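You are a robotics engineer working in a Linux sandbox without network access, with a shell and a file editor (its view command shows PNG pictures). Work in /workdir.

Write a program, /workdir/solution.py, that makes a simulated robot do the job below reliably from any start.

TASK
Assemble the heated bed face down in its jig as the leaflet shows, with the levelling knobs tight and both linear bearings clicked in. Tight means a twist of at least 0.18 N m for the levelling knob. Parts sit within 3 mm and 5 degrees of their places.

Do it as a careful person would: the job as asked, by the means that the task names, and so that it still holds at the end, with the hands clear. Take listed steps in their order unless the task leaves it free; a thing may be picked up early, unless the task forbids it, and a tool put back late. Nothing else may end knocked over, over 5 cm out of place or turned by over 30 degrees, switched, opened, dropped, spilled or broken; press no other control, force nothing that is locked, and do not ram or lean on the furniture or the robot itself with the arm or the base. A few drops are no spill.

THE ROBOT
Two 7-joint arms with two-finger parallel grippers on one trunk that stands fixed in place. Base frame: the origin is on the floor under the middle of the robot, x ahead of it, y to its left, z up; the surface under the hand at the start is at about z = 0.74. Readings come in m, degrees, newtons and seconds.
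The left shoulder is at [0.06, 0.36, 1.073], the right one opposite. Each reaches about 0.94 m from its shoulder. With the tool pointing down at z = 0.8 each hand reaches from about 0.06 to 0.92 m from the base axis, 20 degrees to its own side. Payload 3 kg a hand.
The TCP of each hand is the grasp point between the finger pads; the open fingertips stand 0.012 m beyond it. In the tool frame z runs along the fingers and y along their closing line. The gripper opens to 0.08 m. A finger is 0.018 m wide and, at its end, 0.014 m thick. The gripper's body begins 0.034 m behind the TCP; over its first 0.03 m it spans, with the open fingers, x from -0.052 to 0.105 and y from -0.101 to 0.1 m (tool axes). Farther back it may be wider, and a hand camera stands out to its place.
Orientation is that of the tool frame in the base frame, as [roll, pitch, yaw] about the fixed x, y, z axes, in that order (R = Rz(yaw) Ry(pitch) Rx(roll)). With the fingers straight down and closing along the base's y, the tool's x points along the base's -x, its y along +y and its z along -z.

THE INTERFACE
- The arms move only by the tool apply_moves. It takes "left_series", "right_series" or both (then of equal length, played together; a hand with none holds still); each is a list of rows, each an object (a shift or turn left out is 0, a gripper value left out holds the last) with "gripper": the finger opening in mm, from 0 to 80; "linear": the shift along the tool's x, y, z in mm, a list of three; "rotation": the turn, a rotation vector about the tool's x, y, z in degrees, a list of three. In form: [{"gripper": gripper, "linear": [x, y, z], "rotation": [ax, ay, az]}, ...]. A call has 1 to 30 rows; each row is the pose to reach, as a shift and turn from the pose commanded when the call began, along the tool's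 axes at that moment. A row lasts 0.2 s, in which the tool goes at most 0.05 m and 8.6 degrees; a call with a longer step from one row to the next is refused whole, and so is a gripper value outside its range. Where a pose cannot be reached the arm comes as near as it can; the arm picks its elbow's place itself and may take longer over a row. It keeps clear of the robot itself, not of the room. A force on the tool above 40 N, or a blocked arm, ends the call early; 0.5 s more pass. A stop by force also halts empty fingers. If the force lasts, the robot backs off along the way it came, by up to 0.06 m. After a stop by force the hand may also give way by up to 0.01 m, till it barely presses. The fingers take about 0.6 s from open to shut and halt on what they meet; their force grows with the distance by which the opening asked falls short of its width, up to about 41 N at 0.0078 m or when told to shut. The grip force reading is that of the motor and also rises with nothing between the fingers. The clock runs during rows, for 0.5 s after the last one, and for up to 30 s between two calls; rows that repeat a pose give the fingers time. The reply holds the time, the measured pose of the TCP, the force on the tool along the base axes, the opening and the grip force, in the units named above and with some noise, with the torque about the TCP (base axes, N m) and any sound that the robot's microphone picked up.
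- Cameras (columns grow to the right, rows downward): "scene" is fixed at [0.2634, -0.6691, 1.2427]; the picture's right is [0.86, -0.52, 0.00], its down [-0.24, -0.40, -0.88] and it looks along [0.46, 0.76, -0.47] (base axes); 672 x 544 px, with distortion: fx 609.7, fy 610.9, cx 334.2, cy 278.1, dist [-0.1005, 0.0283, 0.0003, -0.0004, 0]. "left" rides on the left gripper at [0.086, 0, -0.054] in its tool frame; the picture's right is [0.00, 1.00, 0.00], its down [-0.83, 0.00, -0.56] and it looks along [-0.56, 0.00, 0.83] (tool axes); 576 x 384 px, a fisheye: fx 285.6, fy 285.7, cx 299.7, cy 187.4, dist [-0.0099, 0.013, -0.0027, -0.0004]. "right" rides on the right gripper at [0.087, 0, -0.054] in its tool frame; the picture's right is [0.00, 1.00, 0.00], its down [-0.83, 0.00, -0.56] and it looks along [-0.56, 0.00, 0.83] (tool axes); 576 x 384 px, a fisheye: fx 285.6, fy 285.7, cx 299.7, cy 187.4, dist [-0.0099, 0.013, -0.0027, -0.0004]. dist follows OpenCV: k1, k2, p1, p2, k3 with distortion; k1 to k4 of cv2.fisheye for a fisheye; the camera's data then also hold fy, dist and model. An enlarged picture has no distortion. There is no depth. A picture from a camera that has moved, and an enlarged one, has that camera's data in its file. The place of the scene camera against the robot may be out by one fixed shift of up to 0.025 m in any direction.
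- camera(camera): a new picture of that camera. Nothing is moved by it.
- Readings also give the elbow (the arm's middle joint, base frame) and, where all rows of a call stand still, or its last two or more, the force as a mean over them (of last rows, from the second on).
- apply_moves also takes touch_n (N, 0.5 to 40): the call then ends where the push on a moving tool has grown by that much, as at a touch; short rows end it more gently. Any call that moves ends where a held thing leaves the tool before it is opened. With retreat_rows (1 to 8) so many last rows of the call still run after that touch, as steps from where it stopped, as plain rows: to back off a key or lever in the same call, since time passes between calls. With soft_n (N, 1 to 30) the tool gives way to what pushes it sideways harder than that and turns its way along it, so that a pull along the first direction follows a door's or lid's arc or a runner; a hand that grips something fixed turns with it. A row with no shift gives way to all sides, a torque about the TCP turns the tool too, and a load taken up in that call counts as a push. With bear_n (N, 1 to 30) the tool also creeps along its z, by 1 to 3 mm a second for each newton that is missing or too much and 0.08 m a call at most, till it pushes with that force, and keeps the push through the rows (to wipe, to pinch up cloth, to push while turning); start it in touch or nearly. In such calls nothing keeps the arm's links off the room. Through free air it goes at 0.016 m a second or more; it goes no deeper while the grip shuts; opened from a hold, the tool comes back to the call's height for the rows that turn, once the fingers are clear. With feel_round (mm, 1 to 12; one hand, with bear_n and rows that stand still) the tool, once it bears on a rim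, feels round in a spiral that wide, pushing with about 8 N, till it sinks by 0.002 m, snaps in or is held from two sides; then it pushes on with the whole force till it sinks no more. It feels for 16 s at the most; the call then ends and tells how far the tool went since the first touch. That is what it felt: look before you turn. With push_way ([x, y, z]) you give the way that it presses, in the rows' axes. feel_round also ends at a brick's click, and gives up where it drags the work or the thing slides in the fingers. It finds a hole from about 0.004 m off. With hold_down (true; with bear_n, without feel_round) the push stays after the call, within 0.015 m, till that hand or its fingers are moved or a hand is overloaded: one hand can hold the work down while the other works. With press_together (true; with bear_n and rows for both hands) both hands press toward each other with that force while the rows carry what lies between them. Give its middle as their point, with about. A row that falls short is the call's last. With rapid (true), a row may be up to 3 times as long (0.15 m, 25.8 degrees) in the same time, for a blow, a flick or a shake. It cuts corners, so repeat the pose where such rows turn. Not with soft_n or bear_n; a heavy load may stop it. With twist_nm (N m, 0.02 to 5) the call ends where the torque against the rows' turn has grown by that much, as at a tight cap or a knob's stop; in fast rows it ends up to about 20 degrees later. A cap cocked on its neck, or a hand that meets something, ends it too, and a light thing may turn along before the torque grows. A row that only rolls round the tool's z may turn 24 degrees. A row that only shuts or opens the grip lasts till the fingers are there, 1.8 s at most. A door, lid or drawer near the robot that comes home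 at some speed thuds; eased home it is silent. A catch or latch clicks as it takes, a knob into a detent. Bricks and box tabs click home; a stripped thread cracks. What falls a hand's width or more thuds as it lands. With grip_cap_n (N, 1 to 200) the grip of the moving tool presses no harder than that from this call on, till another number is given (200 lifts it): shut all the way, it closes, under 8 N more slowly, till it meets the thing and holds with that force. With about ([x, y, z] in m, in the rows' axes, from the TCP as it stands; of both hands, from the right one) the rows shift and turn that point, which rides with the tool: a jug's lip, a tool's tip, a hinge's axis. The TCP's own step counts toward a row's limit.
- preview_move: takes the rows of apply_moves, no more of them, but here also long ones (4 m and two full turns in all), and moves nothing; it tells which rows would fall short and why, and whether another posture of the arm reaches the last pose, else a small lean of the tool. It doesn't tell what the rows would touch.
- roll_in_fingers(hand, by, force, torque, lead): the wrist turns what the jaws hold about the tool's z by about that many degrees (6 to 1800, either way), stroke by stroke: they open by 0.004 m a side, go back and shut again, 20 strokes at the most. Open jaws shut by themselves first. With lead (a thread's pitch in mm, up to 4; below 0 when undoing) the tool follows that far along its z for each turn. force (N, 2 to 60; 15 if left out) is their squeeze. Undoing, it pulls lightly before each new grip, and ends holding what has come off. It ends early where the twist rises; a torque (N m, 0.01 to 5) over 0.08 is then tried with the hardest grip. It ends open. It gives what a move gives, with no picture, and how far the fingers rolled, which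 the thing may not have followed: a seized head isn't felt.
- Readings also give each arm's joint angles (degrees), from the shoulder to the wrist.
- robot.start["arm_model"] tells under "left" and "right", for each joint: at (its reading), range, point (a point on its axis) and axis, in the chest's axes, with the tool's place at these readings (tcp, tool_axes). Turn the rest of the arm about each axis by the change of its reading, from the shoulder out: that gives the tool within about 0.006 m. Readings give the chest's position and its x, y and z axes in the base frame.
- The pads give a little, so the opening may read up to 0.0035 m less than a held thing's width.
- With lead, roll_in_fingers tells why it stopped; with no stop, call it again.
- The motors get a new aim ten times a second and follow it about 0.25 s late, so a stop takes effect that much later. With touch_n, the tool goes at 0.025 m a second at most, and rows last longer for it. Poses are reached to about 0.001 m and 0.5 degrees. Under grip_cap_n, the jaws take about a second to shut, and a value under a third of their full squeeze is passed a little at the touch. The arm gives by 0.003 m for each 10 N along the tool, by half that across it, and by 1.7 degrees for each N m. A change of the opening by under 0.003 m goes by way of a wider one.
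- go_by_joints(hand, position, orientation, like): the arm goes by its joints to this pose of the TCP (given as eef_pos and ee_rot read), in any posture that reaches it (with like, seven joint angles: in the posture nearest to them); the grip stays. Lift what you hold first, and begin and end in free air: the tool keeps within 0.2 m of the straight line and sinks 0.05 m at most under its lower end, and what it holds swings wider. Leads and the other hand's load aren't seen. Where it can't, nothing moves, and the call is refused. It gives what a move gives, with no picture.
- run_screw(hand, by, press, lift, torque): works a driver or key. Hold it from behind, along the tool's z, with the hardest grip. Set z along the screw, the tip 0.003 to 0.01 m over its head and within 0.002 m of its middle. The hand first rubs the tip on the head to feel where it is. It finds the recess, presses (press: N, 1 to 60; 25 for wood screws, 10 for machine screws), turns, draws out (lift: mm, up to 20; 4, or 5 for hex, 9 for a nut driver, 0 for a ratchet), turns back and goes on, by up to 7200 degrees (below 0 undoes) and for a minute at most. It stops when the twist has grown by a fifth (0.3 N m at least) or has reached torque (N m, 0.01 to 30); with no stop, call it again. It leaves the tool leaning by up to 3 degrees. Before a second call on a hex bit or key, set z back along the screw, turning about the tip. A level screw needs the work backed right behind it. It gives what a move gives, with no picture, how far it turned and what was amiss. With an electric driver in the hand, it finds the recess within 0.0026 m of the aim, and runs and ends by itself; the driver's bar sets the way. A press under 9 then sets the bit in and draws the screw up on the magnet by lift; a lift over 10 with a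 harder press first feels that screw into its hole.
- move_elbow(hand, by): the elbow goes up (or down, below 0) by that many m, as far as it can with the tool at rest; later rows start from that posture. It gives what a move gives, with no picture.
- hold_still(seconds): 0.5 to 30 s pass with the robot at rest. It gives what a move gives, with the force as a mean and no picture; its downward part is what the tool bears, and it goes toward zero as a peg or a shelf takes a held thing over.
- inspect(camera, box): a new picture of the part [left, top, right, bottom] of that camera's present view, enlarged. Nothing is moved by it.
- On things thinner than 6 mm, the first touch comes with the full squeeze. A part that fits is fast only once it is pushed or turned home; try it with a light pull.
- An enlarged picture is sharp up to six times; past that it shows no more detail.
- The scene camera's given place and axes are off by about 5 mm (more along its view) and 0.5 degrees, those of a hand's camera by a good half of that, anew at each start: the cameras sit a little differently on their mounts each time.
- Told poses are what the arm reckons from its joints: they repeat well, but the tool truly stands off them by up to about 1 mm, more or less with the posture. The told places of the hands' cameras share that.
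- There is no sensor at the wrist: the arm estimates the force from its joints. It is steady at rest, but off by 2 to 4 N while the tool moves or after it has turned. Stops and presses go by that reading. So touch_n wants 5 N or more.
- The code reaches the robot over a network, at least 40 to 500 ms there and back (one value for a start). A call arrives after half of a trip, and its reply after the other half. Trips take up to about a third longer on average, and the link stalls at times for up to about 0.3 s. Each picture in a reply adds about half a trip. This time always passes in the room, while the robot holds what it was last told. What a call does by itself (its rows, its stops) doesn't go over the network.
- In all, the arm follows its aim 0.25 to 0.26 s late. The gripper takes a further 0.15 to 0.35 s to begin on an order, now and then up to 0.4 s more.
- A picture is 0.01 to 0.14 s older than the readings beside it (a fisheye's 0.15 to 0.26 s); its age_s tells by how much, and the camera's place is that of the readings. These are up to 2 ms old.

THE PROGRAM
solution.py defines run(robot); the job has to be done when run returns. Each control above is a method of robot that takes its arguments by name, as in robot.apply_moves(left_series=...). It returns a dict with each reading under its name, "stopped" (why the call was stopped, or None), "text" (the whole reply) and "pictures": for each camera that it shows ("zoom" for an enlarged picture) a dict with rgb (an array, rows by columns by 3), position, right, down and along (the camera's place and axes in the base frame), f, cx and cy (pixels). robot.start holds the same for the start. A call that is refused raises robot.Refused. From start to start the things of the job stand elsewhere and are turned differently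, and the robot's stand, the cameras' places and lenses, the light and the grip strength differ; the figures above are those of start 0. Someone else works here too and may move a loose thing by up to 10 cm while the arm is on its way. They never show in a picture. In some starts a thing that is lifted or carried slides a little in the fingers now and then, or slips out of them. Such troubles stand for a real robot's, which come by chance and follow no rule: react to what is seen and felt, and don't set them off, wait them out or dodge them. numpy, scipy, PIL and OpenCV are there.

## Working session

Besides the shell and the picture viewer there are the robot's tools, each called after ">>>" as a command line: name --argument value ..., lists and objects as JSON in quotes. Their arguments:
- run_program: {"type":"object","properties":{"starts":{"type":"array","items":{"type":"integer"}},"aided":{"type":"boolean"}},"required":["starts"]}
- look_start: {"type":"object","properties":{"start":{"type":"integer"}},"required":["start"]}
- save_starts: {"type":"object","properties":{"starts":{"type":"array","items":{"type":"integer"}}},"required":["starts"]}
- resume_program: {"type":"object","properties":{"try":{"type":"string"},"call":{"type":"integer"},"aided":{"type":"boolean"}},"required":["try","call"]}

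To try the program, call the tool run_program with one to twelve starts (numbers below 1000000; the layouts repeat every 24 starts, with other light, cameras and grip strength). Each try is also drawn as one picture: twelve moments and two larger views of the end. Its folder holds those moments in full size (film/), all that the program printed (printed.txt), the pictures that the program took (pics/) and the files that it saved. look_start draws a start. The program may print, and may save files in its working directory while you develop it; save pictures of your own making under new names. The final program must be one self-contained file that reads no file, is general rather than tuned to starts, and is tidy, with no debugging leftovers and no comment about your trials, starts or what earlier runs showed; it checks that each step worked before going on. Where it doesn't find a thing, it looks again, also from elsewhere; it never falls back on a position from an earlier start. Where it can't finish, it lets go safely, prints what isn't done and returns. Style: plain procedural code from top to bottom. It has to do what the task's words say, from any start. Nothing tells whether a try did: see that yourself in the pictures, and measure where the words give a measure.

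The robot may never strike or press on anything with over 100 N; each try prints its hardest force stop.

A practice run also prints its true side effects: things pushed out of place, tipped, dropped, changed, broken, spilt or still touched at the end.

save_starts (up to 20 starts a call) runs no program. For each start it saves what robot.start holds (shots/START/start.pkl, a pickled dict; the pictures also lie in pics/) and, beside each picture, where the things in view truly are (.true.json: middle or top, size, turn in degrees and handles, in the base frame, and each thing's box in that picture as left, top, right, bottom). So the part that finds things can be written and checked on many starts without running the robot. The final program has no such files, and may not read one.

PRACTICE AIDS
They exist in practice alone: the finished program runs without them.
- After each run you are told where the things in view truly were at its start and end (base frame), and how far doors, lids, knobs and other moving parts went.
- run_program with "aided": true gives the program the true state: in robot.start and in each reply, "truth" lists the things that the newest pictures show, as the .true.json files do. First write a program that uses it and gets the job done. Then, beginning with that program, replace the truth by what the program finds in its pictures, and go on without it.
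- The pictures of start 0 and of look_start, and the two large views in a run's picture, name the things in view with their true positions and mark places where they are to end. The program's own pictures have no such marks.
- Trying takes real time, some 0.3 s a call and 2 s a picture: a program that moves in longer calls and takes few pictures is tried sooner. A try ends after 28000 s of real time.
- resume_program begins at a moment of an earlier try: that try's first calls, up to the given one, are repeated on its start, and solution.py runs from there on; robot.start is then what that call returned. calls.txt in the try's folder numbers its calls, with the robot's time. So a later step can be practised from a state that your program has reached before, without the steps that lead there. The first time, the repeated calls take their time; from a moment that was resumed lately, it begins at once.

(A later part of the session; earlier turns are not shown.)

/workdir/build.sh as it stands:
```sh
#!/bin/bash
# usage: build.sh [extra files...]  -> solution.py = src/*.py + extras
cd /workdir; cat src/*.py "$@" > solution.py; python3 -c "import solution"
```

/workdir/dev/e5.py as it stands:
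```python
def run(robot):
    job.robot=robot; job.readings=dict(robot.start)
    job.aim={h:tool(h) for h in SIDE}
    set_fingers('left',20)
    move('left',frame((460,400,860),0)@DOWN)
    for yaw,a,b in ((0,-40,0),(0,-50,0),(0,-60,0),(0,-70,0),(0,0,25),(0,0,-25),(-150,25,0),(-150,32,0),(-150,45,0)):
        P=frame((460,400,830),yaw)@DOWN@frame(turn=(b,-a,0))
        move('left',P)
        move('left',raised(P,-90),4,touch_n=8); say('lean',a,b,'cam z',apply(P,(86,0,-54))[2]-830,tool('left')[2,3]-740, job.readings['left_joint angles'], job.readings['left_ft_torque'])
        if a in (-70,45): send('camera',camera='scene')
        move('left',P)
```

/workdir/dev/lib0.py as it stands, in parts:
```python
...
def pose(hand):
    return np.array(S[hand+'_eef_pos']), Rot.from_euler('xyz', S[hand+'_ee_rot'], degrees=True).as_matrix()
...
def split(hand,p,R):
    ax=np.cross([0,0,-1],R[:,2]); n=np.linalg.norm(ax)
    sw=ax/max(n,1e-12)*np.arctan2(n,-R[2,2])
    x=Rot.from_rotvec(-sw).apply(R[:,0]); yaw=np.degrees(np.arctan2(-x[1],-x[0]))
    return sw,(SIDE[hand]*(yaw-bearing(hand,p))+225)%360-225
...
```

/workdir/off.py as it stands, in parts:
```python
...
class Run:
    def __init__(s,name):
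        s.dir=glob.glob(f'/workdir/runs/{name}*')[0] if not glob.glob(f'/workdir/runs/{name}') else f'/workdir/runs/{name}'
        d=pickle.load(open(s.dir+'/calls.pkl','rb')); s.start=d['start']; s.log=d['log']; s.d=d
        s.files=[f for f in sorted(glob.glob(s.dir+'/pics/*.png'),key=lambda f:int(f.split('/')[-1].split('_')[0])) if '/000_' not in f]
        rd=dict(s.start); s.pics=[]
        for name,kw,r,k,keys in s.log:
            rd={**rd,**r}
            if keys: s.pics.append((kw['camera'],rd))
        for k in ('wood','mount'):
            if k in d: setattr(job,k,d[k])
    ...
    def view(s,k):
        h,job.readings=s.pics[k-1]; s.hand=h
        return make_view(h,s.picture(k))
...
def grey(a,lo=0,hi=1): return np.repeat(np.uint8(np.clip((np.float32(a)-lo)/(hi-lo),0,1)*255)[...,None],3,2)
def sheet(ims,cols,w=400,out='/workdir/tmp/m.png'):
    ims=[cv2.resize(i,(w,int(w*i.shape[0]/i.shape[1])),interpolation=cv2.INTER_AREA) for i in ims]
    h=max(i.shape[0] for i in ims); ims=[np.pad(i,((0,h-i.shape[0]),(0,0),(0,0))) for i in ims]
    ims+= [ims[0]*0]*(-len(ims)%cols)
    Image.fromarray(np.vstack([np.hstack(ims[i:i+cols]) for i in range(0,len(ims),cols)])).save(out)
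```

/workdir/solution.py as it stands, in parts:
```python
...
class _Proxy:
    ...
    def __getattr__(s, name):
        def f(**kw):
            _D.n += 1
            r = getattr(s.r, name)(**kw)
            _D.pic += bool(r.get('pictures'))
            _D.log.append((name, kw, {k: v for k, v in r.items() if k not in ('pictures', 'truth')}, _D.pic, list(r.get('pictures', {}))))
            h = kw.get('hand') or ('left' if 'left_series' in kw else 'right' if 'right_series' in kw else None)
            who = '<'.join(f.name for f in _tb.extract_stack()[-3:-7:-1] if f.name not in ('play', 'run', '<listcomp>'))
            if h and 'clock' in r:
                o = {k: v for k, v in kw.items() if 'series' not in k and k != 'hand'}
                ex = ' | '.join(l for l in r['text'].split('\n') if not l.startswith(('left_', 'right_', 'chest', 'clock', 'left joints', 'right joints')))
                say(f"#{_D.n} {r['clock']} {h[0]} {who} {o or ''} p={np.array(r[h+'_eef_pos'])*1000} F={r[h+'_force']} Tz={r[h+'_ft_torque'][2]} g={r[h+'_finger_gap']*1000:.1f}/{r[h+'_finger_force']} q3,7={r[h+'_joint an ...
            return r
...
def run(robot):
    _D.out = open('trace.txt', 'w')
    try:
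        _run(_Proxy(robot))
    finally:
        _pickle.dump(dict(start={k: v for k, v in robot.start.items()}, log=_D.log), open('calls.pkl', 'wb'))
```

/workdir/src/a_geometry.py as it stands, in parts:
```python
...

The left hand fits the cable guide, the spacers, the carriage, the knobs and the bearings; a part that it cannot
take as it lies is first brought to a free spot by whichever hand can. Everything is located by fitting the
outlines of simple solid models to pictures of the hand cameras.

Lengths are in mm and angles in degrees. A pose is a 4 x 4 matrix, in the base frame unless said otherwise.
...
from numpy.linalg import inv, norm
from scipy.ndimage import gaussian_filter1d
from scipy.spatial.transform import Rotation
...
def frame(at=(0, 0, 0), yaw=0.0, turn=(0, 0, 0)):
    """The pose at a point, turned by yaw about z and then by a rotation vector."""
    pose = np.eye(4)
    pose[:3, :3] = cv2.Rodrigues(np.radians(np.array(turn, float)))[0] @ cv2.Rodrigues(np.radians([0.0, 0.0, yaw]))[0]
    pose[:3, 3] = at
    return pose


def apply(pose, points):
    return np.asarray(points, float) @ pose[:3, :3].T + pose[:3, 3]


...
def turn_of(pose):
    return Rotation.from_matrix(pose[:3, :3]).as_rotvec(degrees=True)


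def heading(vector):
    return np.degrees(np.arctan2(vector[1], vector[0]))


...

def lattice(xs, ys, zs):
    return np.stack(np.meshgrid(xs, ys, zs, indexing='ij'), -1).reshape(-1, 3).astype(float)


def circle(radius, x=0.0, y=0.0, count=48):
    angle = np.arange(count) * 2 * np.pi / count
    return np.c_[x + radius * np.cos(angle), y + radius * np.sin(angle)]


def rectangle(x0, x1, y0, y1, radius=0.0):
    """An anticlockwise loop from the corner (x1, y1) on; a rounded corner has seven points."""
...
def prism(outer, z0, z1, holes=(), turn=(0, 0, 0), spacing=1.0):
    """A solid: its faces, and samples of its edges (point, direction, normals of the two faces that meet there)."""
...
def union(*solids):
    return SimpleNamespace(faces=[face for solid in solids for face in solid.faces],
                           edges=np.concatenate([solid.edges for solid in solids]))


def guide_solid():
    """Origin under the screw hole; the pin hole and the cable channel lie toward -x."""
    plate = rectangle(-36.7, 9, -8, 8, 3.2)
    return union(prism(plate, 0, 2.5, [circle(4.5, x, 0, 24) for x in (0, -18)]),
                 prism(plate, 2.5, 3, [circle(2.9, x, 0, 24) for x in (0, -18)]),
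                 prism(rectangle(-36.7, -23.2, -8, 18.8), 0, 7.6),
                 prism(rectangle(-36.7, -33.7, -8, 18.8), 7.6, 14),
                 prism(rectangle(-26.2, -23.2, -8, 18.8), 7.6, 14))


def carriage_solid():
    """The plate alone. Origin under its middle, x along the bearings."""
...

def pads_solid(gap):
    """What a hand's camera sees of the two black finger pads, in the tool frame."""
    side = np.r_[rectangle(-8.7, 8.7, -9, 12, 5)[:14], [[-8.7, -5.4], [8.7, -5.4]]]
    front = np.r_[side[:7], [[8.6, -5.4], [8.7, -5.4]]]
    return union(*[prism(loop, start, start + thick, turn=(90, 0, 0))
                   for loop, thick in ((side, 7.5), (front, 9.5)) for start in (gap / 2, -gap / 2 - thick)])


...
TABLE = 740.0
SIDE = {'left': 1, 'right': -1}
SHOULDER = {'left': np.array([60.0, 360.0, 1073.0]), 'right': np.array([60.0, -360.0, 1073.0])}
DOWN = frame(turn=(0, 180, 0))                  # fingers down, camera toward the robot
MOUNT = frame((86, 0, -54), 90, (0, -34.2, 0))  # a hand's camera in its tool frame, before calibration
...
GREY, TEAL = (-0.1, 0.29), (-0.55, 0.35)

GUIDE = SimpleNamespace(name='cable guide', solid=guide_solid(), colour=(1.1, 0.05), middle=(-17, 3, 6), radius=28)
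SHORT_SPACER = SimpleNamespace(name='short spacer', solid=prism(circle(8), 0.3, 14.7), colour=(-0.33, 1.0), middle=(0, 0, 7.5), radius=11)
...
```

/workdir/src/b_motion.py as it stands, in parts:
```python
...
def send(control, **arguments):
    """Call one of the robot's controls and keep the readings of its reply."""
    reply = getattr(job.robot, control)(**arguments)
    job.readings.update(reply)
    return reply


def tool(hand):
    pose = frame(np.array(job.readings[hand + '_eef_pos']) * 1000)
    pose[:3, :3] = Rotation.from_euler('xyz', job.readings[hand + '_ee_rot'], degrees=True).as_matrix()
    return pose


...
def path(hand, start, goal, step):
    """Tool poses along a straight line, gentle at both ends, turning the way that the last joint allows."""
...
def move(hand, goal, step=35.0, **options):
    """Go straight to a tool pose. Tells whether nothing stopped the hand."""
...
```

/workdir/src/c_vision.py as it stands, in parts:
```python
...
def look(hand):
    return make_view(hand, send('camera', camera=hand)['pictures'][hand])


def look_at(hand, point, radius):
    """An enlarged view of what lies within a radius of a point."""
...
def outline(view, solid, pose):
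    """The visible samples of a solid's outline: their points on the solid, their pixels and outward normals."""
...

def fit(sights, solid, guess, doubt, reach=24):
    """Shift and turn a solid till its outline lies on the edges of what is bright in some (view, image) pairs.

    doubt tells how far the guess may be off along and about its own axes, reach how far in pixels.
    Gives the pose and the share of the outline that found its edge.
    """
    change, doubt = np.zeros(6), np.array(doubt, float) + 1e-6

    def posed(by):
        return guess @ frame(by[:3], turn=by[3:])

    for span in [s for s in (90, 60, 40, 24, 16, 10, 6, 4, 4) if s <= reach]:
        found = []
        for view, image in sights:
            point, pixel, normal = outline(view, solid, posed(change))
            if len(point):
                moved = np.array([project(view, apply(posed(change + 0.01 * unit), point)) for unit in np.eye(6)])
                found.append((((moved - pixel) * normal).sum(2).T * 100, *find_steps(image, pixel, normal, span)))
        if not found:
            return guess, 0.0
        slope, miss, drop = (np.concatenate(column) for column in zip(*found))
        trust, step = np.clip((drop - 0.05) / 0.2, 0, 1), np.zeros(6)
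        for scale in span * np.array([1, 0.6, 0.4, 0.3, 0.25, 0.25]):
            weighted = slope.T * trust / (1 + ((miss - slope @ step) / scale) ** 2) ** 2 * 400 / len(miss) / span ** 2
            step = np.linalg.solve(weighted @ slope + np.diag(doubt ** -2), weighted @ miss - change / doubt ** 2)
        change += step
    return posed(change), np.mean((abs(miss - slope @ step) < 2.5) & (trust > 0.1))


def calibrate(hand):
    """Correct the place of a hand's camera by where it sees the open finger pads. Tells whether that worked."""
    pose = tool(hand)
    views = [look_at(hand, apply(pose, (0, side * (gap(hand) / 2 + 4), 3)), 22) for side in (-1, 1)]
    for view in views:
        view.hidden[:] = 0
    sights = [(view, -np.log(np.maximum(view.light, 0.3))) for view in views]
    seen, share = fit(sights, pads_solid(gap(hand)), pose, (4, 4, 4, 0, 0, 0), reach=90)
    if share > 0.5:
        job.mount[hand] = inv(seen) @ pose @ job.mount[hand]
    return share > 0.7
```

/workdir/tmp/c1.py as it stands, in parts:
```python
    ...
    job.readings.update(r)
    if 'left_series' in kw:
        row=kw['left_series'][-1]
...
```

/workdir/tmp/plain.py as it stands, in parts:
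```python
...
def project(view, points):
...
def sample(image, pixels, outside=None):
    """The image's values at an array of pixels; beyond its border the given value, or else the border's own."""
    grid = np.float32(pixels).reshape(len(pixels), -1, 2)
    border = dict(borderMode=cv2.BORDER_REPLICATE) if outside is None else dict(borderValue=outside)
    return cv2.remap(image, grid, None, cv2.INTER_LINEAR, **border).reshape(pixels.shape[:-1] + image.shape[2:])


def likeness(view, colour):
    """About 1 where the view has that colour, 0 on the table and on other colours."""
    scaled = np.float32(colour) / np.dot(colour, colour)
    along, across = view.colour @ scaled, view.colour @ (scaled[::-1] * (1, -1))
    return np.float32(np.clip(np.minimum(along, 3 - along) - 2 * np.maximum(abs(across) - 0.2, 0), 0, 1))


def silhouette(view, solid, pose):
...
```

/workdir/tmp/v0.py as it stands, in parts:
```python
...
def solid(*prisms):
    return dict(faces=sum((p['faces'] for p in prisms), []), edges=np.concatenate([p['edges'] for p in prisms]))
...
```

View /workdir/tmp/m.png

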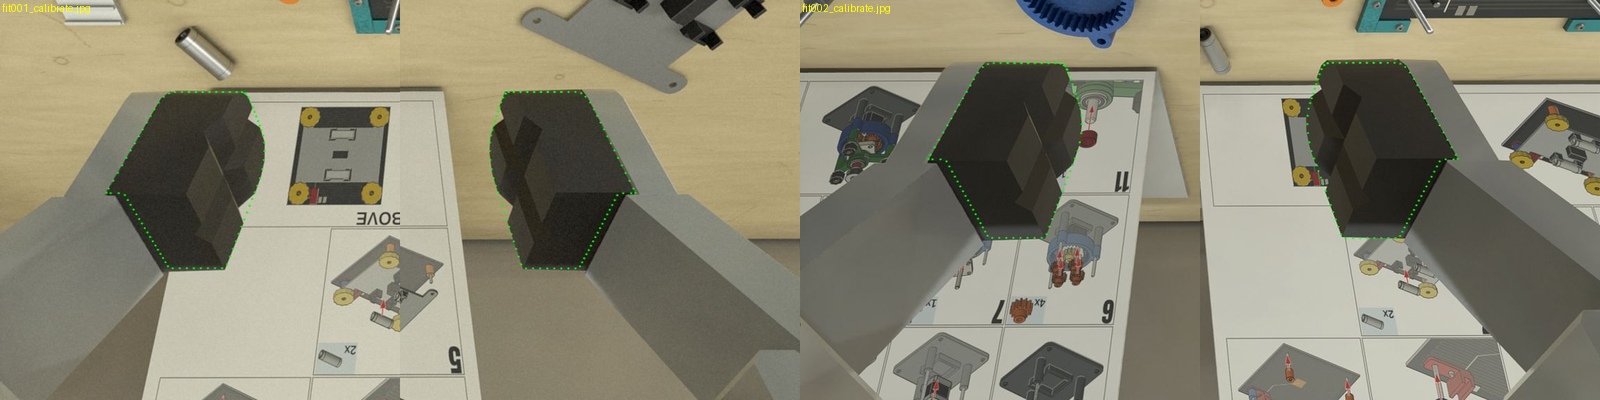

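```bash
cd /workdir && python3 - <<'E'
s=open('src/a_geometry.py').read()
s=s.replace('''The left hand fits the cable guide, the spacers, the carriage, the knobs and the bearings; a part that it cannot
take as it lies is first brought to a free spot by whichever hand can. Everything is located by fitting the
outlines of simple solid models to pictures of the hand cameras.
''','''The hand cameras first chart the table from above. Each part is then picked out in that chart, located by fitting
the outline of a simple solid to a close picture, taken, measured again in the fingers, lowered into its place and
checked. A part that the fitting hand cannot take as it lies is first set down upright on a free spot.
''')
s=s.replace('''def lattice(xs''','''def tilt(pose):
    return np.degrees(np.arccos(np.clip(pose[2, 2], -1, 1)))


def gripping(point, yaw, lean=0.0):
    """The tool pose with the ends of the pads at a point. A lean above 0 lowers the camera's side of the hand."""
    return frame(point, yaw) @ frame(turn=(0, 180 - lean, 0)) @ frame((0, 0, -7))


def lattice(xs''')
s=s.replace('''def guide_solid():''','''def lowest(solid, pose):
    return apply(pose, solid.edges[:, 0])[:, 2].min()


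def guide_solid():''')
s=s.replace('''def pads_solid(gap):''','''def clips_solid():
    """The black bearing clips and the black block on the carriage."""
    boxes = [(13, 23.3, 24.7, 28, 16), (13, 23.3, 44, 47.3, 16), (23.3, 26.3, 24.7, 47.3, 10)]
    return union(prism(rectangle(-15, 15, -7, 7), 3, 19),
                 *[prism(rectangle(*sorted((u * x0, u * x1)), *sorted((v * y0, v * y1))), 3, top)
                   for (x0, x1, y0, y1, top), u, v in product(boxes, (-1, 1), (-1, 1))])


def knob_solid():
    lobed = circle(19.25 + 0.77 * np.cos(np.arange(96) * np.pi / 4), count=96)
    return union(prism(circle(7, count=24), 0, 3.4), prism(lobed, 3.4, 13))


def pads_solid(gap):''')
i=s.index('GUIDE = SimpleNamespace')
s=s[:i]+'''
def kind(name, solid, colour, middle, radius, grips, spins, rests, lean=0.0, tube=False):
    """A kind of part.

    grips lists (point, yaw, width) in the part's frame; it is fitted with the first one, at the given lean.
    spins tells how often it repeats in a turn about z, rests lists the turns in which it can lie besides upright.
    A tube is the same either way up, and the pads' grooves centre it.
    """
    twins = [frame(middle, 360 * k / spins, (flip, 0, 0)) @ frame(-np.array(middle))
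             for flip in ((0, 180) if tube else (0,)) for k in range(spins)]
    return SimpleNamespace(name=name, solid=solid, colour=colour, middle=np.array(middle, float), radius=radius,
                           grips=grips, twins=twins, rests=[(0, 0, 0)] + rests, lean=lean, tube=tube)


GUIDE = kind('cable guide', guide_solid(), (1.1, 0.05), (-17, 3, 6), 28,
             [((-30, 14.2, 9.8), 90, 13.5), ((-30, 14.2, 9.8), -90, 13.5), ((-30, 5.4, 8), 0, 27),
              ((-30, 5.4, 8), 180, 27)], 1, [(90, 0, 0), (-90, 0, 0), (180, 0, 0), (0, -90, 0)], lean=6)
SHORT_SPACER = kind('short spacer', prism(circle(8), 0.3, 14.7), (-0.33, 1.0), (0, 0, 7.5), 11,
                    [((0, 0, 8), 0, 16)], 24, [(90, 0, 0)], tube=True)
SPACER = kind('spacer', prism(circle(8), 0.3, 17.7), (0.7, -0.52), (0, 0, 9), 12,
              [((0, 0, 11), 0, 16)], 24, [(90, 0, 0)], tube=True)
CARRIAGE = kind('carriage', carriage_solid(), GREY, (0, 0, 3), 110, [((0, 0, 10), 0, 14)], 2, [])
KNOB = kind('knob', knob_solid(), (0.07, -0.72), (0, 0, 8), 21, [((0, 0, 7), 0, 39.5)], 12, [(180, 0, 0), (90, 0, 0)])
BEARING = kind('bearing', prism(circle(7.5), -22.3, 22.3, turn=(0, 90, 0)), (-0.08, 0.22), (0, 0, 0), 24,
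               [((0, 0, -1.3), 0, 14.5)], 2, [])
CLIPS = clips_solid()
SEAL = prism(circle(6.3), -22.5, -22.4, turn=(0, 90, 0))    # the black end of a bearing that faces a gripping hand's camera

job = SimpleNamespace()     # the robot, its latest readings and what has been seen; filled by run()
'''
open('src/a_geometry.py','w').write(s)

s=open('src/c_vision.py').read()
s=s.replace('''def fit(sights, solid, guess, doubt, reach=24):''','''def fit(sights, solid, guess, axes, doubt, reach):''')
s=s.replace('''    doubt tells how far the guess may be off along and about its own axes, reach how far in pixels.''','''    doubt tells how far the guess may be off along and about the given axes, reach how far in pixels.''')
s=s.replace("return guess @ frame(by[:3], turn=by[3:])","return axes @ frame(by[:3], turn=by[3:]) @ inv(axes) @ guess")
s=s.replace('''pose, (4, 4, 4, 0, 0, 0), reach=90)
    if share > 0.5:
        job.mount[hand] = inv(seen) @ pose @ job.mount[hand]
    return share > 0.7''','''pose, pose, (4, 4, 4, 0, 0, 0), 90)
    if share > 0.45:
        job.mount[hand] = inv(seen) @ pose @ job.mount[hand]
    return share > 0.45''')
open('src/c_vision.py','w').write(s)
E
cat > dev/e6.py <<'E'


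def run(robot):
    job.robot=robot; job.readings=dict(robot.start); job.lens={h:robot.start['pictures'][h] for h in SIDE}
    job.wood={h:np.float32(np.median(job.lens[h]['rgb'][20:200,100:480].reshape(-1,3),0)) for h in SIDE}
    job.mount={h:MOUNT for h in SIDE}; job.aim={h:tool(h) for h in SIDE}
    truth={}
    def note(r):
        for t in r.get('truth',[]): truth[(t['name'],tuple(np.round(t['centre'],2)))]=t
    move('left',frame((380,500,1000))@DOWN)
    for h in ('right','left'):
        s=SIDE[h]
        for k,(x,y) in enumerate(((400,150),(690,150),(690,430),(400,450)) if s<0 else ((400,450),(690,430),(690,150),(400,150))):
            move(h,frame((x,s*y,1000))@DOWN,45)
            note(send('camera',camera=h))
            if k==0: calibrate(h)
        for t in list(truth.values()):
            p=np.array(t['centre'])*1000
            if t['name'] in ('linear bearing','cable guide','bed carriage') and (p[1]>0)==(s>0):
                d=p-SHOULDER[h]; d[2]=0; b=heading(d); d/=norm(d)
                q=p-d*max(20,norm((p-SHOULDER[h])[:2])-740); q[2]=840+(80 if 'carr' in t['name'] else 0)
                move(h,frame(q,b)@DOWN,45); look(h); look_at(h,p,135 if 'carr' in t['name'] else 52)
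                say('TRUE',_D.pic,t['name'],p,t['yaw'])
        move(h,frame((380,s*500,1000))@DOWN,45)
    _D.truth=list(truth.values())
E
cat > dev/hook.py <<'E'


# ======== development hook ========
import pickle as _pickle, traceback as _tb, os as _os, sys as _sys
np.set_printoptions(precision=1, suppress=True, linewidth=220)
_D = SimpleNamespace(n=0, k=0, pic=0, out=None, log=[], truth=None)
def six(T): return np.r_[T[:3, 3], turn_of(T)].round(2)
def say(*a):
    print(*a, file=_D.out, flush=True)
def _who(n=3):
    return '<'.join([f.name for f in _tb.extract_stack()[::-1] if f.name[0] not in '<_' and f.name not in ('play', 'run', 'send', 'fit', 'run_path')][:n])
class _Proxy:
    def __init__(s, r): s.r = r; s.start = r.start; s.Refused = r.Refused
    def __getattr__(s, name):
        def _f(**kw):
            _D.n += 1
            r = getattr(s.r, name)(**kw)
            _D.pic += bool(r.get('pictures'))
            _D.log.append((name, kw, {k: v for k, v in r.items() if k not in ('pictures',)}, _D.pic, list(r.get('pictures', {}))))
            h = kw.get('hand') or ('left' if 'left_series' in kw else 'right' if 'right_series' in kw else None)
            if h and 'clock' in r:
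                ex = ' | '.join(l.split('; the commanded')[0].replace('the force on the tool changed by as much as was asked', 'touch') for l in r['text'].split('\n') if not l.startswith(('left_', 'right_', 'chest', 'clock', 'left joints', 'right joints')))
                q = r[h+'_joint angles']
                say(f"#{_D.n} {r['clock']:.0f} {h[0]} {_who()} {np.array(r[h+'_eef_pos'])*1000} F={np.round(r[h+'_force']).astype(int)} Tz={r[h+'_ft_torque'][2]} g={r[h+'_finger_gap']*1000:.1f}/{r[h+'_finger_force']:.0f} q={q[2]:.0f},{q[6]:.0f} {'!! '+ex if ex else ''}")
            return r
        return _f
_fit = fit
def fit(sights, solid, guess, axes, doubt, reach):
    T, q = _fit(sights, solid, guess, axes, doubt, reach)
    _D.k += 1
    say(f"  fit{_D.k} pic{_D.pic} {_who(2)} at={T[:3,3]} d={six(inv(axes) @ T @ inv(guess) @ axes)} q={q:.2f}")
    ims = []
    for v, _ in sights:
        im = (255 * (np.asarray(v.lens['rgb']) / 255) ** .75).astype(np.uint8)
        for p in outline(v, solid, T)[1]:
            cv2.circle(im, tuple(np.int32(p * 16).tolist()), 14, (0, 255, 0), -1, cv2.LINE_AA, 4)
        ims.append(cv2.resize(im, (576, 576)) if len(sights) > 1 else im)
    cv2.imwrite(f'fit{_D.k:03d}_{_who(1)}.jpg', (np.vstack([np.hstack(ims[:2]), np.hstack(ims[2:])]) if len(ims) == 4 else np.hstack(ims))[..., ::-1], [1, 80])
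    return T, q
def _short(a):
    if isinstance(a, np.ndarray): return f'{a[:3,3]}y{heading(a[:3,0]):.0f}t{tilt(a):.0f}' if a.shape == (4, 4) else str(a) if a.size < 7 else '..'
    if isinstance(a, SimpleNamespace): return getattr(a, 'name', None) or ('..' if hasattr(a, 'light') or hasattr(a, 'faces') else ' '.join(f'{k}={_short(v)}' for k, v in vars(a).items()))
    if isinstance(a, (tuple, list)): return '(' + ', '.join(_short(x) for x in a[:6]) + ')'
    return f'{a:.2f}' if isinstance(a, (float, np.floating)) else str(a)
def _wrap(name):
    g = globals()[name]
    def _f(*a, **k):
        if name == 'fit_part':
            say(f'== call {_D.n} {_short(a)}')
            _pickle.dump({k: v for k, v in vars(job).items() if k != 'robot'}, open(f'state{_D.n}.pkl', 'wb'))
        r = g(*a, **k)
        say(f'  > {name}{_short(a)} -> {_short(r)}')
        return r
    globals()[name] = _f
for _n in 'fit_part find match plan_grip plan_set_down pick set_down insert sink tighten seated'.split():
    if _n in globals(): _wrap(_n)
_run = run
def run(robot):
    _D.out = open('trace.txt', 'w')
    try:
        _run(_Proxy(robot))
    finally:
        _pickle.dump(dict(start={k: v for k, v in robot.start.items()}, log=_D.log, truth=_D.truth, **{k: getattr(job, k) for k in ('wood', 'mount') if hasattr(job, k)}), open('calls.pkl', 'wb'))
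E
./build.sh dev/e6.py dev/hook.py
```

```text
(no output)
```

>>> run_program --starts '[25,27,4,5,9,34]' --aided true

```text
start 25: the program ran to its end; ended at 42 s after 35 calls; force stops 0; side effects: none; picture: runs/012_start25/film.png
truly, at the start (base frame, m): cable guide middle [0.425, -0.337, 0.747], turned 178.0 degrees; short silicone spacer middle [0.784, 0.0, 0.747], turned 101.0 degrees; silicone spacer middle [0.851, -0.31, 0.749], turned 3.0 degrees; silicone spacer middle [0.715, -0.355, 0.749], turned -163.0 degrees; silicone spacer middle [0.758, -0.198, 0.749], turned 138.0 degrees; bed carriage middle [0.569, 0.273, 0.749], turned -59.0 degrees; linear bearing middle [0.669, -0.178, 0.747], turned -151.0 degrees; linear bearing middle [0.497, -0.06, 0.747], turned -12.0 degrees; levelling knob middle [0.636, -0.115, 0.747], turned -74.0 degrees; levelling knob middle [0.523, -0.148, 0.747], turned -132.0 degrees; levelling knob middle [0.584, -0.252, 0.747], turned 157.0 degrees; levelling knob middle [0.501, 0.084, 0.747], turned -33.0 degrees; heated bed middle [0.655, 0.04, 0.758], turned -90.0 degrees; leaflet middle [0.92, 0.036, 0.873], turned -91.0 degrees; pinned planet carrier middle [0.58, -0.445, 0.755], turned -70.0 degrees; bare stepper motor middle [0.57, -0.555, 0.771], turned -86.0 degrees
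truly, at the end (base frame, m): cable guide middle [0.425, -0.337, 0.747], turned 178.0 degrees; short silicone spacer middle [0.784, 0.0, 0.747], turned 101.0 degrees; silicone spacer middle [0.851, -0.31, 0.749], turned 3.0 degrees; silicone spacer middle [0.715, -0.355, 0.749], turned -163.0 degrees; silicone spacer middle [0.758, -0.198, 0.749], turned 138.0 degrees; bed carriage middle [0.569, 0.273, 0.749], turned -59.0 degrees; linear bearing middle [0.669, -0.178, 0.747], turned -151.0 degrees; linear bearing middle [0.497, -0.06, 0.747], turned -12.0 degrees; levelling knob middle [0.636, -0.115, 0.747], turned -74.0 degrees; levelling knob middle [0.523, -0.148, 0.747], turned -132.0 degrees; levelling knob middle [0.584, -0.252, 0.747], turned 157.0 degrees; levelling knob middle [0.501, 0.084, 0.747], turned -33.0 degrees; bare stepper motor middle [0.57, -0.555, 0.771], turned -86.0 degrees; pinned planet carrier middle [0.58, -0.445, 0.755], turned -70.0 degrees; ring gear housing middle [0.707, -0.518, 0.751], turned -78.0 degrees

start 27: the program ran to its end; ended at 42 s after 35 calls; force stops 0; side effects: none; picture: runs/012_start27/film.png
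truly, at the start (base frame, m): cable guide middle [0.771, 0.029, 0.747], turned 57.0 degrees; short silicone spacer middle [0.585, -0.086, 0.747], turned -69.0 degrees; silicone spacer middle [0.541, -0.024, 0.749], turned -70.0 degrees; silicone spacer middle [0.493, -0.073, 0.749], turned 178.0 degrees; silicone spacer middle [0.494, 0.144, 0.749], turned 178.0 degrees; bed carriage middle [0.625, 0.429, 0.749], turned 87.0 degrees; linear bearing middle [0.655, 0.033, 0.747], turned 166.0 degrees; linear bearing middle [0.411, 0.073, 0.747], turned 174.0 degrees; levelling knob middle [0.602, -0.173, 0.747], turned 3.0 degrees; levelling knob middle [0.875, -0.172, 0.747], turned 24.0 degrees; levelling knob middle [0.799, -0.164, 0.747], turned -169.0 degrees; levelling knob middle [0.8, 0.364, 0.747], turned 95.0 degrees; pinned planet carrier middle [0.63, -0.295, 0.755], turned -70.0 degrees; bare stepper motor middle [0.62, -0.405, 0.771], turned -86.0 degrees; ring gear housing middle [0.757, -0.368, 0.751], turned -78.0 degrees; heated bed middle [0.705, 0.19, 0.758], turned -90.0 degrees
truly, at the end (base frame, m): cable guide middle [0.771, 0.029, 0.747], turned 57.0 degrees; short silicone spacer middle [0.585, -0.086, 0.747], turned -69.0 degrees; silicone spacer middle [0.541, -0.024, 0.749], turned -70.0 degrees; silicone spacer middle [0.493, -0.073, 0.749], turned 178.0 degrees; silicone spacer middle [0.494, 0.144, 0.749], turned 178.0 degrees; bed carriage middle [0.625, 0.429, 0.749], turned 87.0 degrees; linear bearing middle [0.655, 0.033, 0.747], turned 166.0 degrees; linear bearing middle [0.411, 0.073, 0.747], turned 174.0 degrees; levelling knob middle [0.602, -0.173, 0.747], turned 3.0 degrees; levelling knob middle [0.799, -0.164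, 0.747], turned -169.0 degrees; levelling knob middle [0.8, 0.364, 0.747], turned 95.0 degrees; bare stepper motor middle [0.62, -0.405, 0.771], turned -86.0 degrees; pinned planet carrier middle [0.63, -0.295, 0.755], turned -70.0 degrees

start 4: the program ran to its end; ended at 41 s after 35 calls; force stops 0; side effects: none; picture: runs/012_start4/film.png
truly, at the start (base frame, m): cable guide middle [0.915, -0.229, 0.747], turned 136.0 degrees; short silicone spacer middle [0.825, 0.053, 0.747], turned 20.0 degrees; silicone spacer middle [0.736, -0.158, 0.749], turned -169.0 degrees; silicone spacer middle [0.514, 0.05, 0.749], turned 44.0 degrees; silicone spacer middle [0.767, -0.344, 0.749], turned -99.0 degrees; bed carriage middle [0.575, 0.341, 0.749], turned 10.0 degrees; linear bearing middle [0.623, -0.058, 0.747], turned -157.0 degrees; linear bearing middle [0.517, -0.106, 0.747], turned 58.0 degrees; levelling knob middle [0.548, -0.252, 0.747], turned -164.0 degrees; levelling knob middle [0.641, -0.147, 0.747], turned -106.0 degrees; levelling knob middle [0.726, -0.079, 0.747], turned -86.0 degrees; levelling knob middle [0.776, 0.285, 0.747], turned -19.0 degrees; heated bed middle [0.705, 0.09, 0.758], turned -90.0 degrees; pinned planet carrier middle [0.63, -0.395, 0.755], turned -70.0 degrees; bare stepper motor middle [0.62, -0.505, 0.771], turned -86.0 degrees; ring gear housing middle [0.757, -0.468, 0.751], turned -78.0 degrees
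truly, at the end (base frame, m): cable guide middle [0.915, -0.229, 0.747], turned 136.0 degrees; short silicone spacer middle [0.825, 0.053, 0.747], turned 20.0 degrees; silicone spacer middle [0.736, -0.158, 0.749], turned -169.0 degrees; silicone spacer middle [0.514, 0.05, 0.749], turned 44.0 degrees; silicone spacer middle [0.767, -0.344, 0.749], turned -99.0 degrees; bed carriage middle [0.575, 0.341, 0.749], turned 10.0 degrees; linear bearing middle [0.623, -0.058, 0.747], turned -157.0 degrees; linear bearing middle [0.517, -0.106, 0.747], turned 58.0 degrees; levelling knob middle [0.548, -0.252, 0.747], turned -164.0 degrees; levelling knob middle [0.641, -0.147, 0.747], turned -106.0 degrees; levelling knob middle [0.726, -0.079, 0.747], turned -86.0 degrees; levelling knob middle [0.776, 0.285, 0.747], turned -19.0 degrees; bare stepper motor middle [0.62, -0.505, 0.771], turned -86.0 degrees; pinned planet carrier middle [0.63, -0.395, 0.755], turned -70.0 degrees; ring gear housing middle [0.757, -0.468, 0.751], turned -78.0 degrees

start 5: the program ran to its end; ended at 55 s after 35 calls; force stops 0; side effects: none; picture: runs/012_start5/film.png
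truly, at the start (base frame, m): cable guide middle [0.563, -0.024, 0.747], turned -24.0 degrees; short silicone spacer middle [0.663, -0.037, 0.747], turned 9.0 degrees; silicone spacer middle [0.908, -0.115, 0.749], turned 48.0 degrees; silicone spacer middle [0.594, 0.036, 0.749], turned -110.0 degrees; silicone spacer middle [0.444, 0.091, 0.749], turned 114.0 degrees; bed carriage middle [0.511, 0.421, 0.749], turned -94.0 degrees; linear bearing middle [0.484, 0.066, 0.747], turned 78.0 degrees; linear bearing middle [0.687, -0.165, 0.747], turned -1.0 degrees; levelling knob middle [0.771, 0.017, 0.747], turned -64.0 degrees; levelling knob middle [0.528, -0.134, 0.747], turned 175.0 degrees; levelling knob middle [0.468, -0.018, 0.747], turned -11.0 degrees; levelling knob middle [0.76, 0.342, 0.747], turned -19.0 degrees; pinned planet carrier middle [0.58, -0.295, 0.755], turned -70.0 degrees; bare stepper motor middle [0.57, -0.405, 0.771], turned -86.0 degrees; ring gear housing middle [0.707, -0.368, 0.751], turned -78.0 degrees; heated bed middle [0.655, 0.19, 0.758], turned -90.0 degrees
truly, at the end (base frame, m): cable guide middle [0.563, -0.024, 0.747], turned -24.0 degrees; short silicone spacer middle [0.663, -0.037, 0.747], turned 9.0 degrees; silicone spacer middle [0.908, -0.115, 0.749], turned 48.0 degrees; silicone spacer middle [0.594, 0.036, 0.749], turned -110.0 degrees; silicone spacer middle [0.444, 0.091, 0.749], turned 114.0 degrees; bed carriage middle [0.511, 0.421, 0.749], turned -94.0 degrees; linear bearing middle [0.484, 0.066, 0.747], turned 78.0 degrees; linear bearing middle [0.687, -0.165, 0.747], turned -1.0 degrees; levelling knob middle [0.771, 0.017, 0.747], turned -64.0 degrees; levelling knob middle [0.528, -0.134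, 0.747], turned 175.0 degrees; levelling knob middle [0.468, -0.018, 0.747], turned -11.0 degrees; levelling knob middle [0.76, 0.342, 0.747], turned -19.0 degrees; bare stepper motor middle [0.57, -0.405, 0.771], turned -86.0 degrees; pinned planet carrier middle [0.58, -0.295, 0.755], turned -70.0 degrees; ring gear housing middle [0.707, -0.368, 0.751], turned -78.0 degrees

start 9: the program ran to its end; ended at 55 s after 35 calls; force stops 0; side effects: none; picture: runs/012_start9/film.png
truly, at the start (base frame, m): cable guide middle [0.81, 0.042, 0.747], turned -69.0 degrees; short silicone spacer middle [0.602, 0.176, 0.747], turned -3.0 degrees; silicone spacer middle [0.605, 0.089, 0.749], turned -82.0 degrees; silicone spacer middle [0.829, -0.148, 0.749], turned 15.0 degrees; silicone spacer middle [0.872, -0.127, 0.749], turned 78.0 degrees; bed carriage middle [0.713, 0.513, 0.749], turned -138.0 degrees; linear bearing middle [0.672, -0.12, 0.747], turned -166.0 degrees; linear bearing middle [0.739, 0.036, 0.747], turned 87.0 degrees; levelling knob middle [0.566, 0.229, 0.747], turned 28.0 degrees; levelling knob middle [0.596, -0.04, 0.747], turned 149.0 degrees; levelling knob middle [0.66, 0.041, 0.747], turned 122.0 degrees; levelling knob middle [0.885, 0.496, 0.747], turned -135.0 degrees; pinned planet carrier middle [0.68, -0.245, 0.755], turned -70.0 degrees; bare stepper motor middle [0.67, -0.355, 0.771], turned -86.0 degrees; heated bed middle [0.755, 0.24, 0.758], turned -90.0 degrees; ring gear housing middle [0.807, -0.318, 0.751], turned -78.0 degrees
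truly, at the end (base frame, m): cable guide middle [0.81, 0.042, 0.747], turned -69.0 degrees; short silicone spacer middle [0.602, 0.176, 0.747], turned -3.0 degrees; silicone spacer middle [0.605, 0.089, 0.749], turned -82.0 degrees; silicone spacer middle [0.829, -0.148, 0.749], turned 15.0 degrees; silicone spacer middle [0.872, -0.127, 0.749], turned 78.0 degrees; bed carriage middle [0.713, 0.513, 0.749], turned -138.0 degrees; linear bearing middle [0.672, -0.12, 0.747], turned -166.0 degrees; linear bearing middle [0.739, 0.036, 0.747], turned 87.0 degrees; levelling knob middle [0.566, 0.229, 0.747], turned 28.0 degrees; levelling knob middle [0.596, -0.04, 0.747], turned 149.0 degrees; levelling knob middle [0.66, 0.041, 0.747], turned 122.0 degrees; levelling knob middle [0.885, 0.496, 0.747], turned -135.0 degrees; bare stepper motor middle [0.67, -0.355, 0.771], turned -86.0 degrees

start 34: the program ran to its end; ended at 40 s after 35 calls; force stops 0; side effects: none; picture: runs/012_start34/film.png
truly, at the start (base frame, m): cable guide middle [0.683, -0.17, 0.747], turned 157.0 degrees; short silicone spacer middle [0.489, -0.157, 0.747], turned 26.0 degrees; silicone spacer middle [0.829, -0.21, 0.749], turned -146.0 degrees; silicone spacer middle [0.815, -0.032, 0.749], turned -81.0 degrees; silicone spacer middle [0.678, -0.033, 0.749], turned -111.0 degrees; bed carriage middle [0.526, 0.438, 0.749], turned 92.0 degrees; linear bearing middle [0.492, 0.094, 0.747], turned 75.0 degrees; linear bearing middle [0.779, 0.022, 0.747], turned -144.0 degrees; levelling knob middle [0.698, 0.346, 0.747], turned -5.0 degrees; levelling knob middle [0.55, -0.023, 0.747], turned -54.0 degrees; levelling knob middle [0.632, -0.098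, 0.747], turned 17.0 degrees; levelling knob middle [0.759, 0.349, 0.747], turned 8.0 degrees; pinned planet carrier middle [0.63, -0.295, 0.755], turned -70.0 degrees; bare stepper motor middle [0.62, -0.405, 0.771], turned -86.0 degrees; ring gear housing middle [0.757, -0.368, 0.751], turned -78.0 degrees; heated bed middle [0.705, 0.19, 0.758], turned -90.0 degrees
truly, at the end (base frame, m): cable guide middle [0.683, -0.17, 0.747], turned 157.0 degrees; short silicone spacer middle [0.489, -0.157, 0.747], turned 26.0 degrees; silicone spacer middle [0.815, -0.032, 0.749], turned -81.0 degrees; silicone spacer middle [0.678, -0.033, 0.749], turned -111.0 degrees; bed carriage middle [0.526, 0.438, 0.749], turned 92.0 degrees; linear bearing middle [0.492, 0.094, 0.747], turned 75.0 degrees; linear bearing middle [0.779, 0.022, 0.747], turned -144.0 degrees; levelling knob middle [0.698, 0.346, 0.747], turned -5.0 degrees; levelling knob middle [0.55, -0.023, 0.747], turned -54.0 degrees; levelling knob middle [0.632, -0.098, 0.747], turned 17.0 degrees; levelling knob middle [0.759, 0.349, 0.747], turned 8.0 degrees; bare stepper motor middle [0.62, -0.405, 0.771], turned -86.0 degrees; pinned planet carrier middle [0.63, -0.295, 0.755], turned -70.0 degrees
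```

```bash
cd /workdir && cat > src/d_chart.py <<'E'


# ---------------------------------------------------------------- the chart of the table

CELL = 2.0
GRID = lattice(np.arange(260, 1060, CELL), np.arange(-660, 760, CELL), [TABLE + 5]).reshape(400, -1, 3)
LOOKOUTS = [(400, 150), (690, 150), (690, 430), (400, 450)]     # for the left hand; mirrored for the right


def cells(points):
    """Where points lie in the chart, as pixels."""
    return (np.asarray(points)[..., 1::-1] - GRID[0, 0, 1::-1]) / CELL


def clutter(view):
    """0 on the bare table, 1 on anything else."""
    return np.float32(np.clip(np.maximum(norm(view.colour, axis=-1) / 0.08 - 1.2, 3.5 - 10 * view.light), 0, 1))


def blank_chart():
    """The table from above: its colours, how aslant each spot was seen, and where it was ever seen bare."""
    shape = GRID.shape[:2]
    return SimpleNamespace(colour=np.zeros(shape + (2,), np.float32), light=np.zeros(shape, np.float32),
                           slant=np.full(shape, 2.0), bare=np.zeros(shape, bool))


def paint_chart(view, unwanted):
    """Enter a view in the chart, leaving out some (solid, pose) pairs."""
    for solid, pose in unwanted:
        view.hidden |= cv2.dilate(silhouette(view, solid, pose), np.ones((11, 11), np.uint8))
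    pixels, sight, chart = project(view, GRID), GRID - view.eye[:3, 3], job.chart
    seen = (sample(view.hidden, pixels, 1) == 0) & (sight @ view.eye[:3, 2] > 0.55 * norm(sight, axis=2))
    slant = norm(sight[..., :2], axis=2) / -sight[..., 2]
    fresh = seen & (slant < np.maximum(chart.slant, 0.9))
    chart.colour[fresh] = sample(view.colour, pixels)[fresh]
    chart.light[fresh] = sample(view.light, pixels)[fresh]
    chart.slant[fresh] = slant[fresh]
    chart.bare |= seen & (sample(clutter(view), pixels) < 0.5)


def stand_out(image, mask, margin):
    """For each place of a mask's centre, by how much the image is brighter under the mask than in a margin round it."""
    ring = cv2.dilate(mask, cv2.getStructuringElement(cv2.MORPH_ELLIPSE, (2 * margin + 1,) * 2)) - mask
    kernel = mask / max(mask.sum(), 1) - ring / max(ring.sum(), 1)
    return cv2.filter2D(image, -1, np.float32(kernel), borderType=cv2.BORDER_CONSTANT)


def footprint(solid, pose, radius):
    """A solid that lies round the origin, as the chart would show it."""
    half = int(radius / CELL) + 6
    above = SimpleNamespace(eye=frame((0, 0, 1e4), 90, (0, 180, 0)), light=np.zeros((2 * half + 1,) * 2),
                            lens=dict(f=1e4 / CELL, cx=half, cy=half))
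    return silhouette(above, solid, pose)


def spot_bed():
    """The bed's rough pose, by the four corners of its jig, or None."""
    corner = np.array([(106, 106), (62, 106), (62, 91), (91, 91), (91, 62), (106, 62)])
    jig = union(*[prism(corner, 0, 6, turn=(0, 0, yaw), spacing=99) for yaw in (0, 90, 180, 270)])
    yaws, teal = range(-12, 13, 2), likeness(job.chart, TEAL)
    scores = np.array([stand_out(teal, footprint(jig, frame(yaw=yaw), 130), 3) for yaw in yaws])
    k, row, column = np.unravel_index(scores.argmax(), scores.shape)
    return frame((*GRID[row, column, :2], TABLE), yaws[k]) if scores.max() > 0.25 else None


def spot_backdrop():
    """For each column of the chart, the x beyond the bed where the bare table ends for good: the foot of a leaflet."""
    bare = cv2.medianBlur(np.uint8(job.chart.bare), 5) | (GRID[..., 0] < job.bed[0, 3] + 110)
    bare[-1] = 0
    ahead = cv2.dilate(bare, np.ones((65, 1), np.uint8), anchor=(0, 0))
    return minimum_filter1d(median_filter(GRID[ahead.argmin(0), 0, 0], 61), 7)


def spot_parts(part):
    """The likely places of loose parts of a kind, as (score, point)."""
    image = likeness(job.chart, part.colour)
    off_bed = abs(apply(inv(job.bed), GRID))
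    if part in (CARRIAGE, BEARING):
        image = np.sqrt(image) * (off_bed[..., :2].max(2) > 93)
    turns = [frame(yaw=yaw) @ frame(-part.middle) for yaw in range(0, 360 // len(part.twins), 10)]
    score = np.max([stand_out(image, footprint(part.solid, turn, part.radius), 4) for turn in turns], axis=0)
    score *= (GRID[..., 0] < job.backdrop - 4) & (off_bed[..., 1] < 520)
    peaks = np.argwhere((score == maximum_filter(score, part.radius)) & (score > 0.25))
    return [(score[row, column], GRID[row, column]) for row, column in peaks]
E
sed -i 's/^from scipy.ndimage import gaussian_filter1d/from scipy.ndimage import gaussian_filter1d, maximum_filter, median_filter, minimum_filter1d/' src/a_geometry.py
cat > tmp/s1.py <<'E'
import sys,time; sys.path.insert(0,'/workdir')
from off import *
NM={'cable guide':GUIDE,'short silicone spacer':SHORT_SPACER,'silicone spacer':SPACER,'bed carriage':CARRIAGE,'levelling knob':KNOB,'linear bearing':BEARING}
ims=[]
for n in (25,27,4,5,9,34):
    R=Run(f'012_start{n}'); job.chart=blank_chart(); t=time.time()
    for k in range(1,len(R.pics)+1):
        h,rd=R.pics[k-1]
        if 'zoom' in R.files[k-1] or rd[h+'_eef_pos'][2]<.99: continue
        paint_chart(R.view(k),[])
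    job.bed=spot_bed(); job.backdrop=spot_backdrop()
    print(n,six(job.bed),round(time.time()-t,1),[l.split('q=')[1].strip() for l in open(R.dir+'/trace.txt') if 'calibrate at' in l])
    for name,P in NM.items():
        tr=[np.array(t['centre'][:2])*1000 for t in R.d['truth'] if t['name']==name]
        c=sorted(spot_parts(P),key=lambda c:-c[0]); d=[min(norm(p[:2]-t) for t in tr) for s,p in c]
        print('   ',P.name,len(tr),' '.join(f'{s:.2f}' for (s,p),e in zip(c,d) if e<18),'| false',' '.join(f'{s:.2f}@{(p-job.bed[:3,3])[:2].astype(int)}' for (s,p),e in list(zip(c,d))[:len(tr)+2] if e>=18),sum(e>=18 for e in d))
    C=job.chart; g=C.light*(1-C.colour.sum(2)/3)-.05
    rgb=np.uint8(np.clip(np.dstack([g+C.colour[...,0]*C.light,g,g+C.colour[...,1]*C.light])*job.wood['left'],0,255))
    cl=grey(clutter(C))
    for j,x in enumerate(job.backdrop): rgb[int((x-260)/2),j]=cl[int((x-260)/2),j]=(255,0,0)
    if n in (25,4,5,9): ims+=[rgb,cl]
sheet(ims,2,710)
E
python3 tmp/s1.py
```

```text
25 [652.  40. 740.   0.   0.   0.] 0.8 ['0.68', '0.55']
    cable guide 1 0.38 | false  0
    short spacer 1 0.66 | false  0
    spacer 3 0.66 0.63 0.58 | false 0.27@[2 0] 1
    carriage 1 0.75 | false 0.44@[ 326 -176] 0.36@[328 192] 2
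    knob 4 0.67 0.64 0.63 0.48 | false  0
    bearing 2 0.61 0.52 | false 0.59@[  2 200] 0.58@[  88 -292] 0.57@[-170  262] 34
27 [704. 188. 740.   0.   0.   0.] 0.7 ['0.59', '0.59']
    cable guide 1 0.61 | false  0
    short spacer 1 0.67 | false 0.39@[  18 -518] 0.27@[  62 -518] 2
    spacer 3 0.69 0.65 0.63 | false 0.36@[0 2] 1
    carriage 1 0.69 | false 0.46@[ 274 -246] 0.38@[304  44] 6
    knob 4 0.78 0.76 0.74 0.51 | false  0
    bearing 2 0.66 0.45 | false 0.59@[-18 308] 0.57@[-26 166] 0.56@[-420 -458] 38
4 [704.  90. 740.   0.   0.   0.] 0.7 ['0.68', '0.61']
    cable guide 1 0.61 | false  0
    short spacer 1 0.68 | false  0
    spacer 3 0.66 0.65 0.61 | false 0.33@[0 2] 1
    carriage 1 0.76 | false 0.45@[274 152] 0.39@[ 216 -152] 2
    knob 4 0.80 0.76 0.69 0.64 | false  0
    bearing 2 0.74 0.52 | false 0.60@[-418  212] 0.58@[-50 206] 0.58@[346 180] 32
5 [654. 188. 740.   0.   0.   0.] 0.7 ['0.61', '0.62']
    cable guide 1 0.60 | false  0
    short spacer 1 0.68 | false 0.35@[  16 -516] 0.27@[  66 -518] 2
    spacer 3 0.65 0.65 0.58 | false 0.39@[2 0] 1
    carriage 1 0.61 | false 0.42@[242 144] 0.40@[ 210 -146] 4
    knob 4 0.79 0.74 0.67 0.60 | false  0
    bearing 2 0.55 0.50 | false 0.57@[396  -2] 0.56@[  88 -288] 0.54@[ 396 -102] 39
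9 [754. 238. 740.   0.   0.   0.] 0.7 ['0.58', '0.58']
    cable guide 1 0.61 | false  0
    short spacer 1 0.65 | false 0.39@[  22 -514] 0.32@[  70 -516] 3
    spacer 3 0.61 0.61 0.58 | false 0.42@[0 0] 1
    carriage 1 0.74 | false 0.53@[224 138] 0.50@[-444  440] 7
    knob 4 0.75 0.74 0.70 0.42 | false  0
    bearing 2 0.53 0.45 | false 0.57@[  88 -288] 0.53@[  42 -286] 0.53@[ 296 -220] 43
34 [704. 188. 740.   0.   0.   0.] 0.8 ['0.58', '0.63']
    cable guide 1 0.47 | false  0
    short spacer 1 0.62 | false 0.36@[  20 -518] 0.26@[  62 -518] 2
    spacer 3 0.64 0.63 0.61 | false 0.34@[0 2] 1
    carriage 1 0.76 | false 0.41@[ 218 -152] 0.40@[248 144] 4
    knob 4 0.78 0.70 0.68 0.63 | false  0
    bearing 2 0.75 0.65 | false 0.59@[-240  318] 0.58@[  88 -290] 33
```

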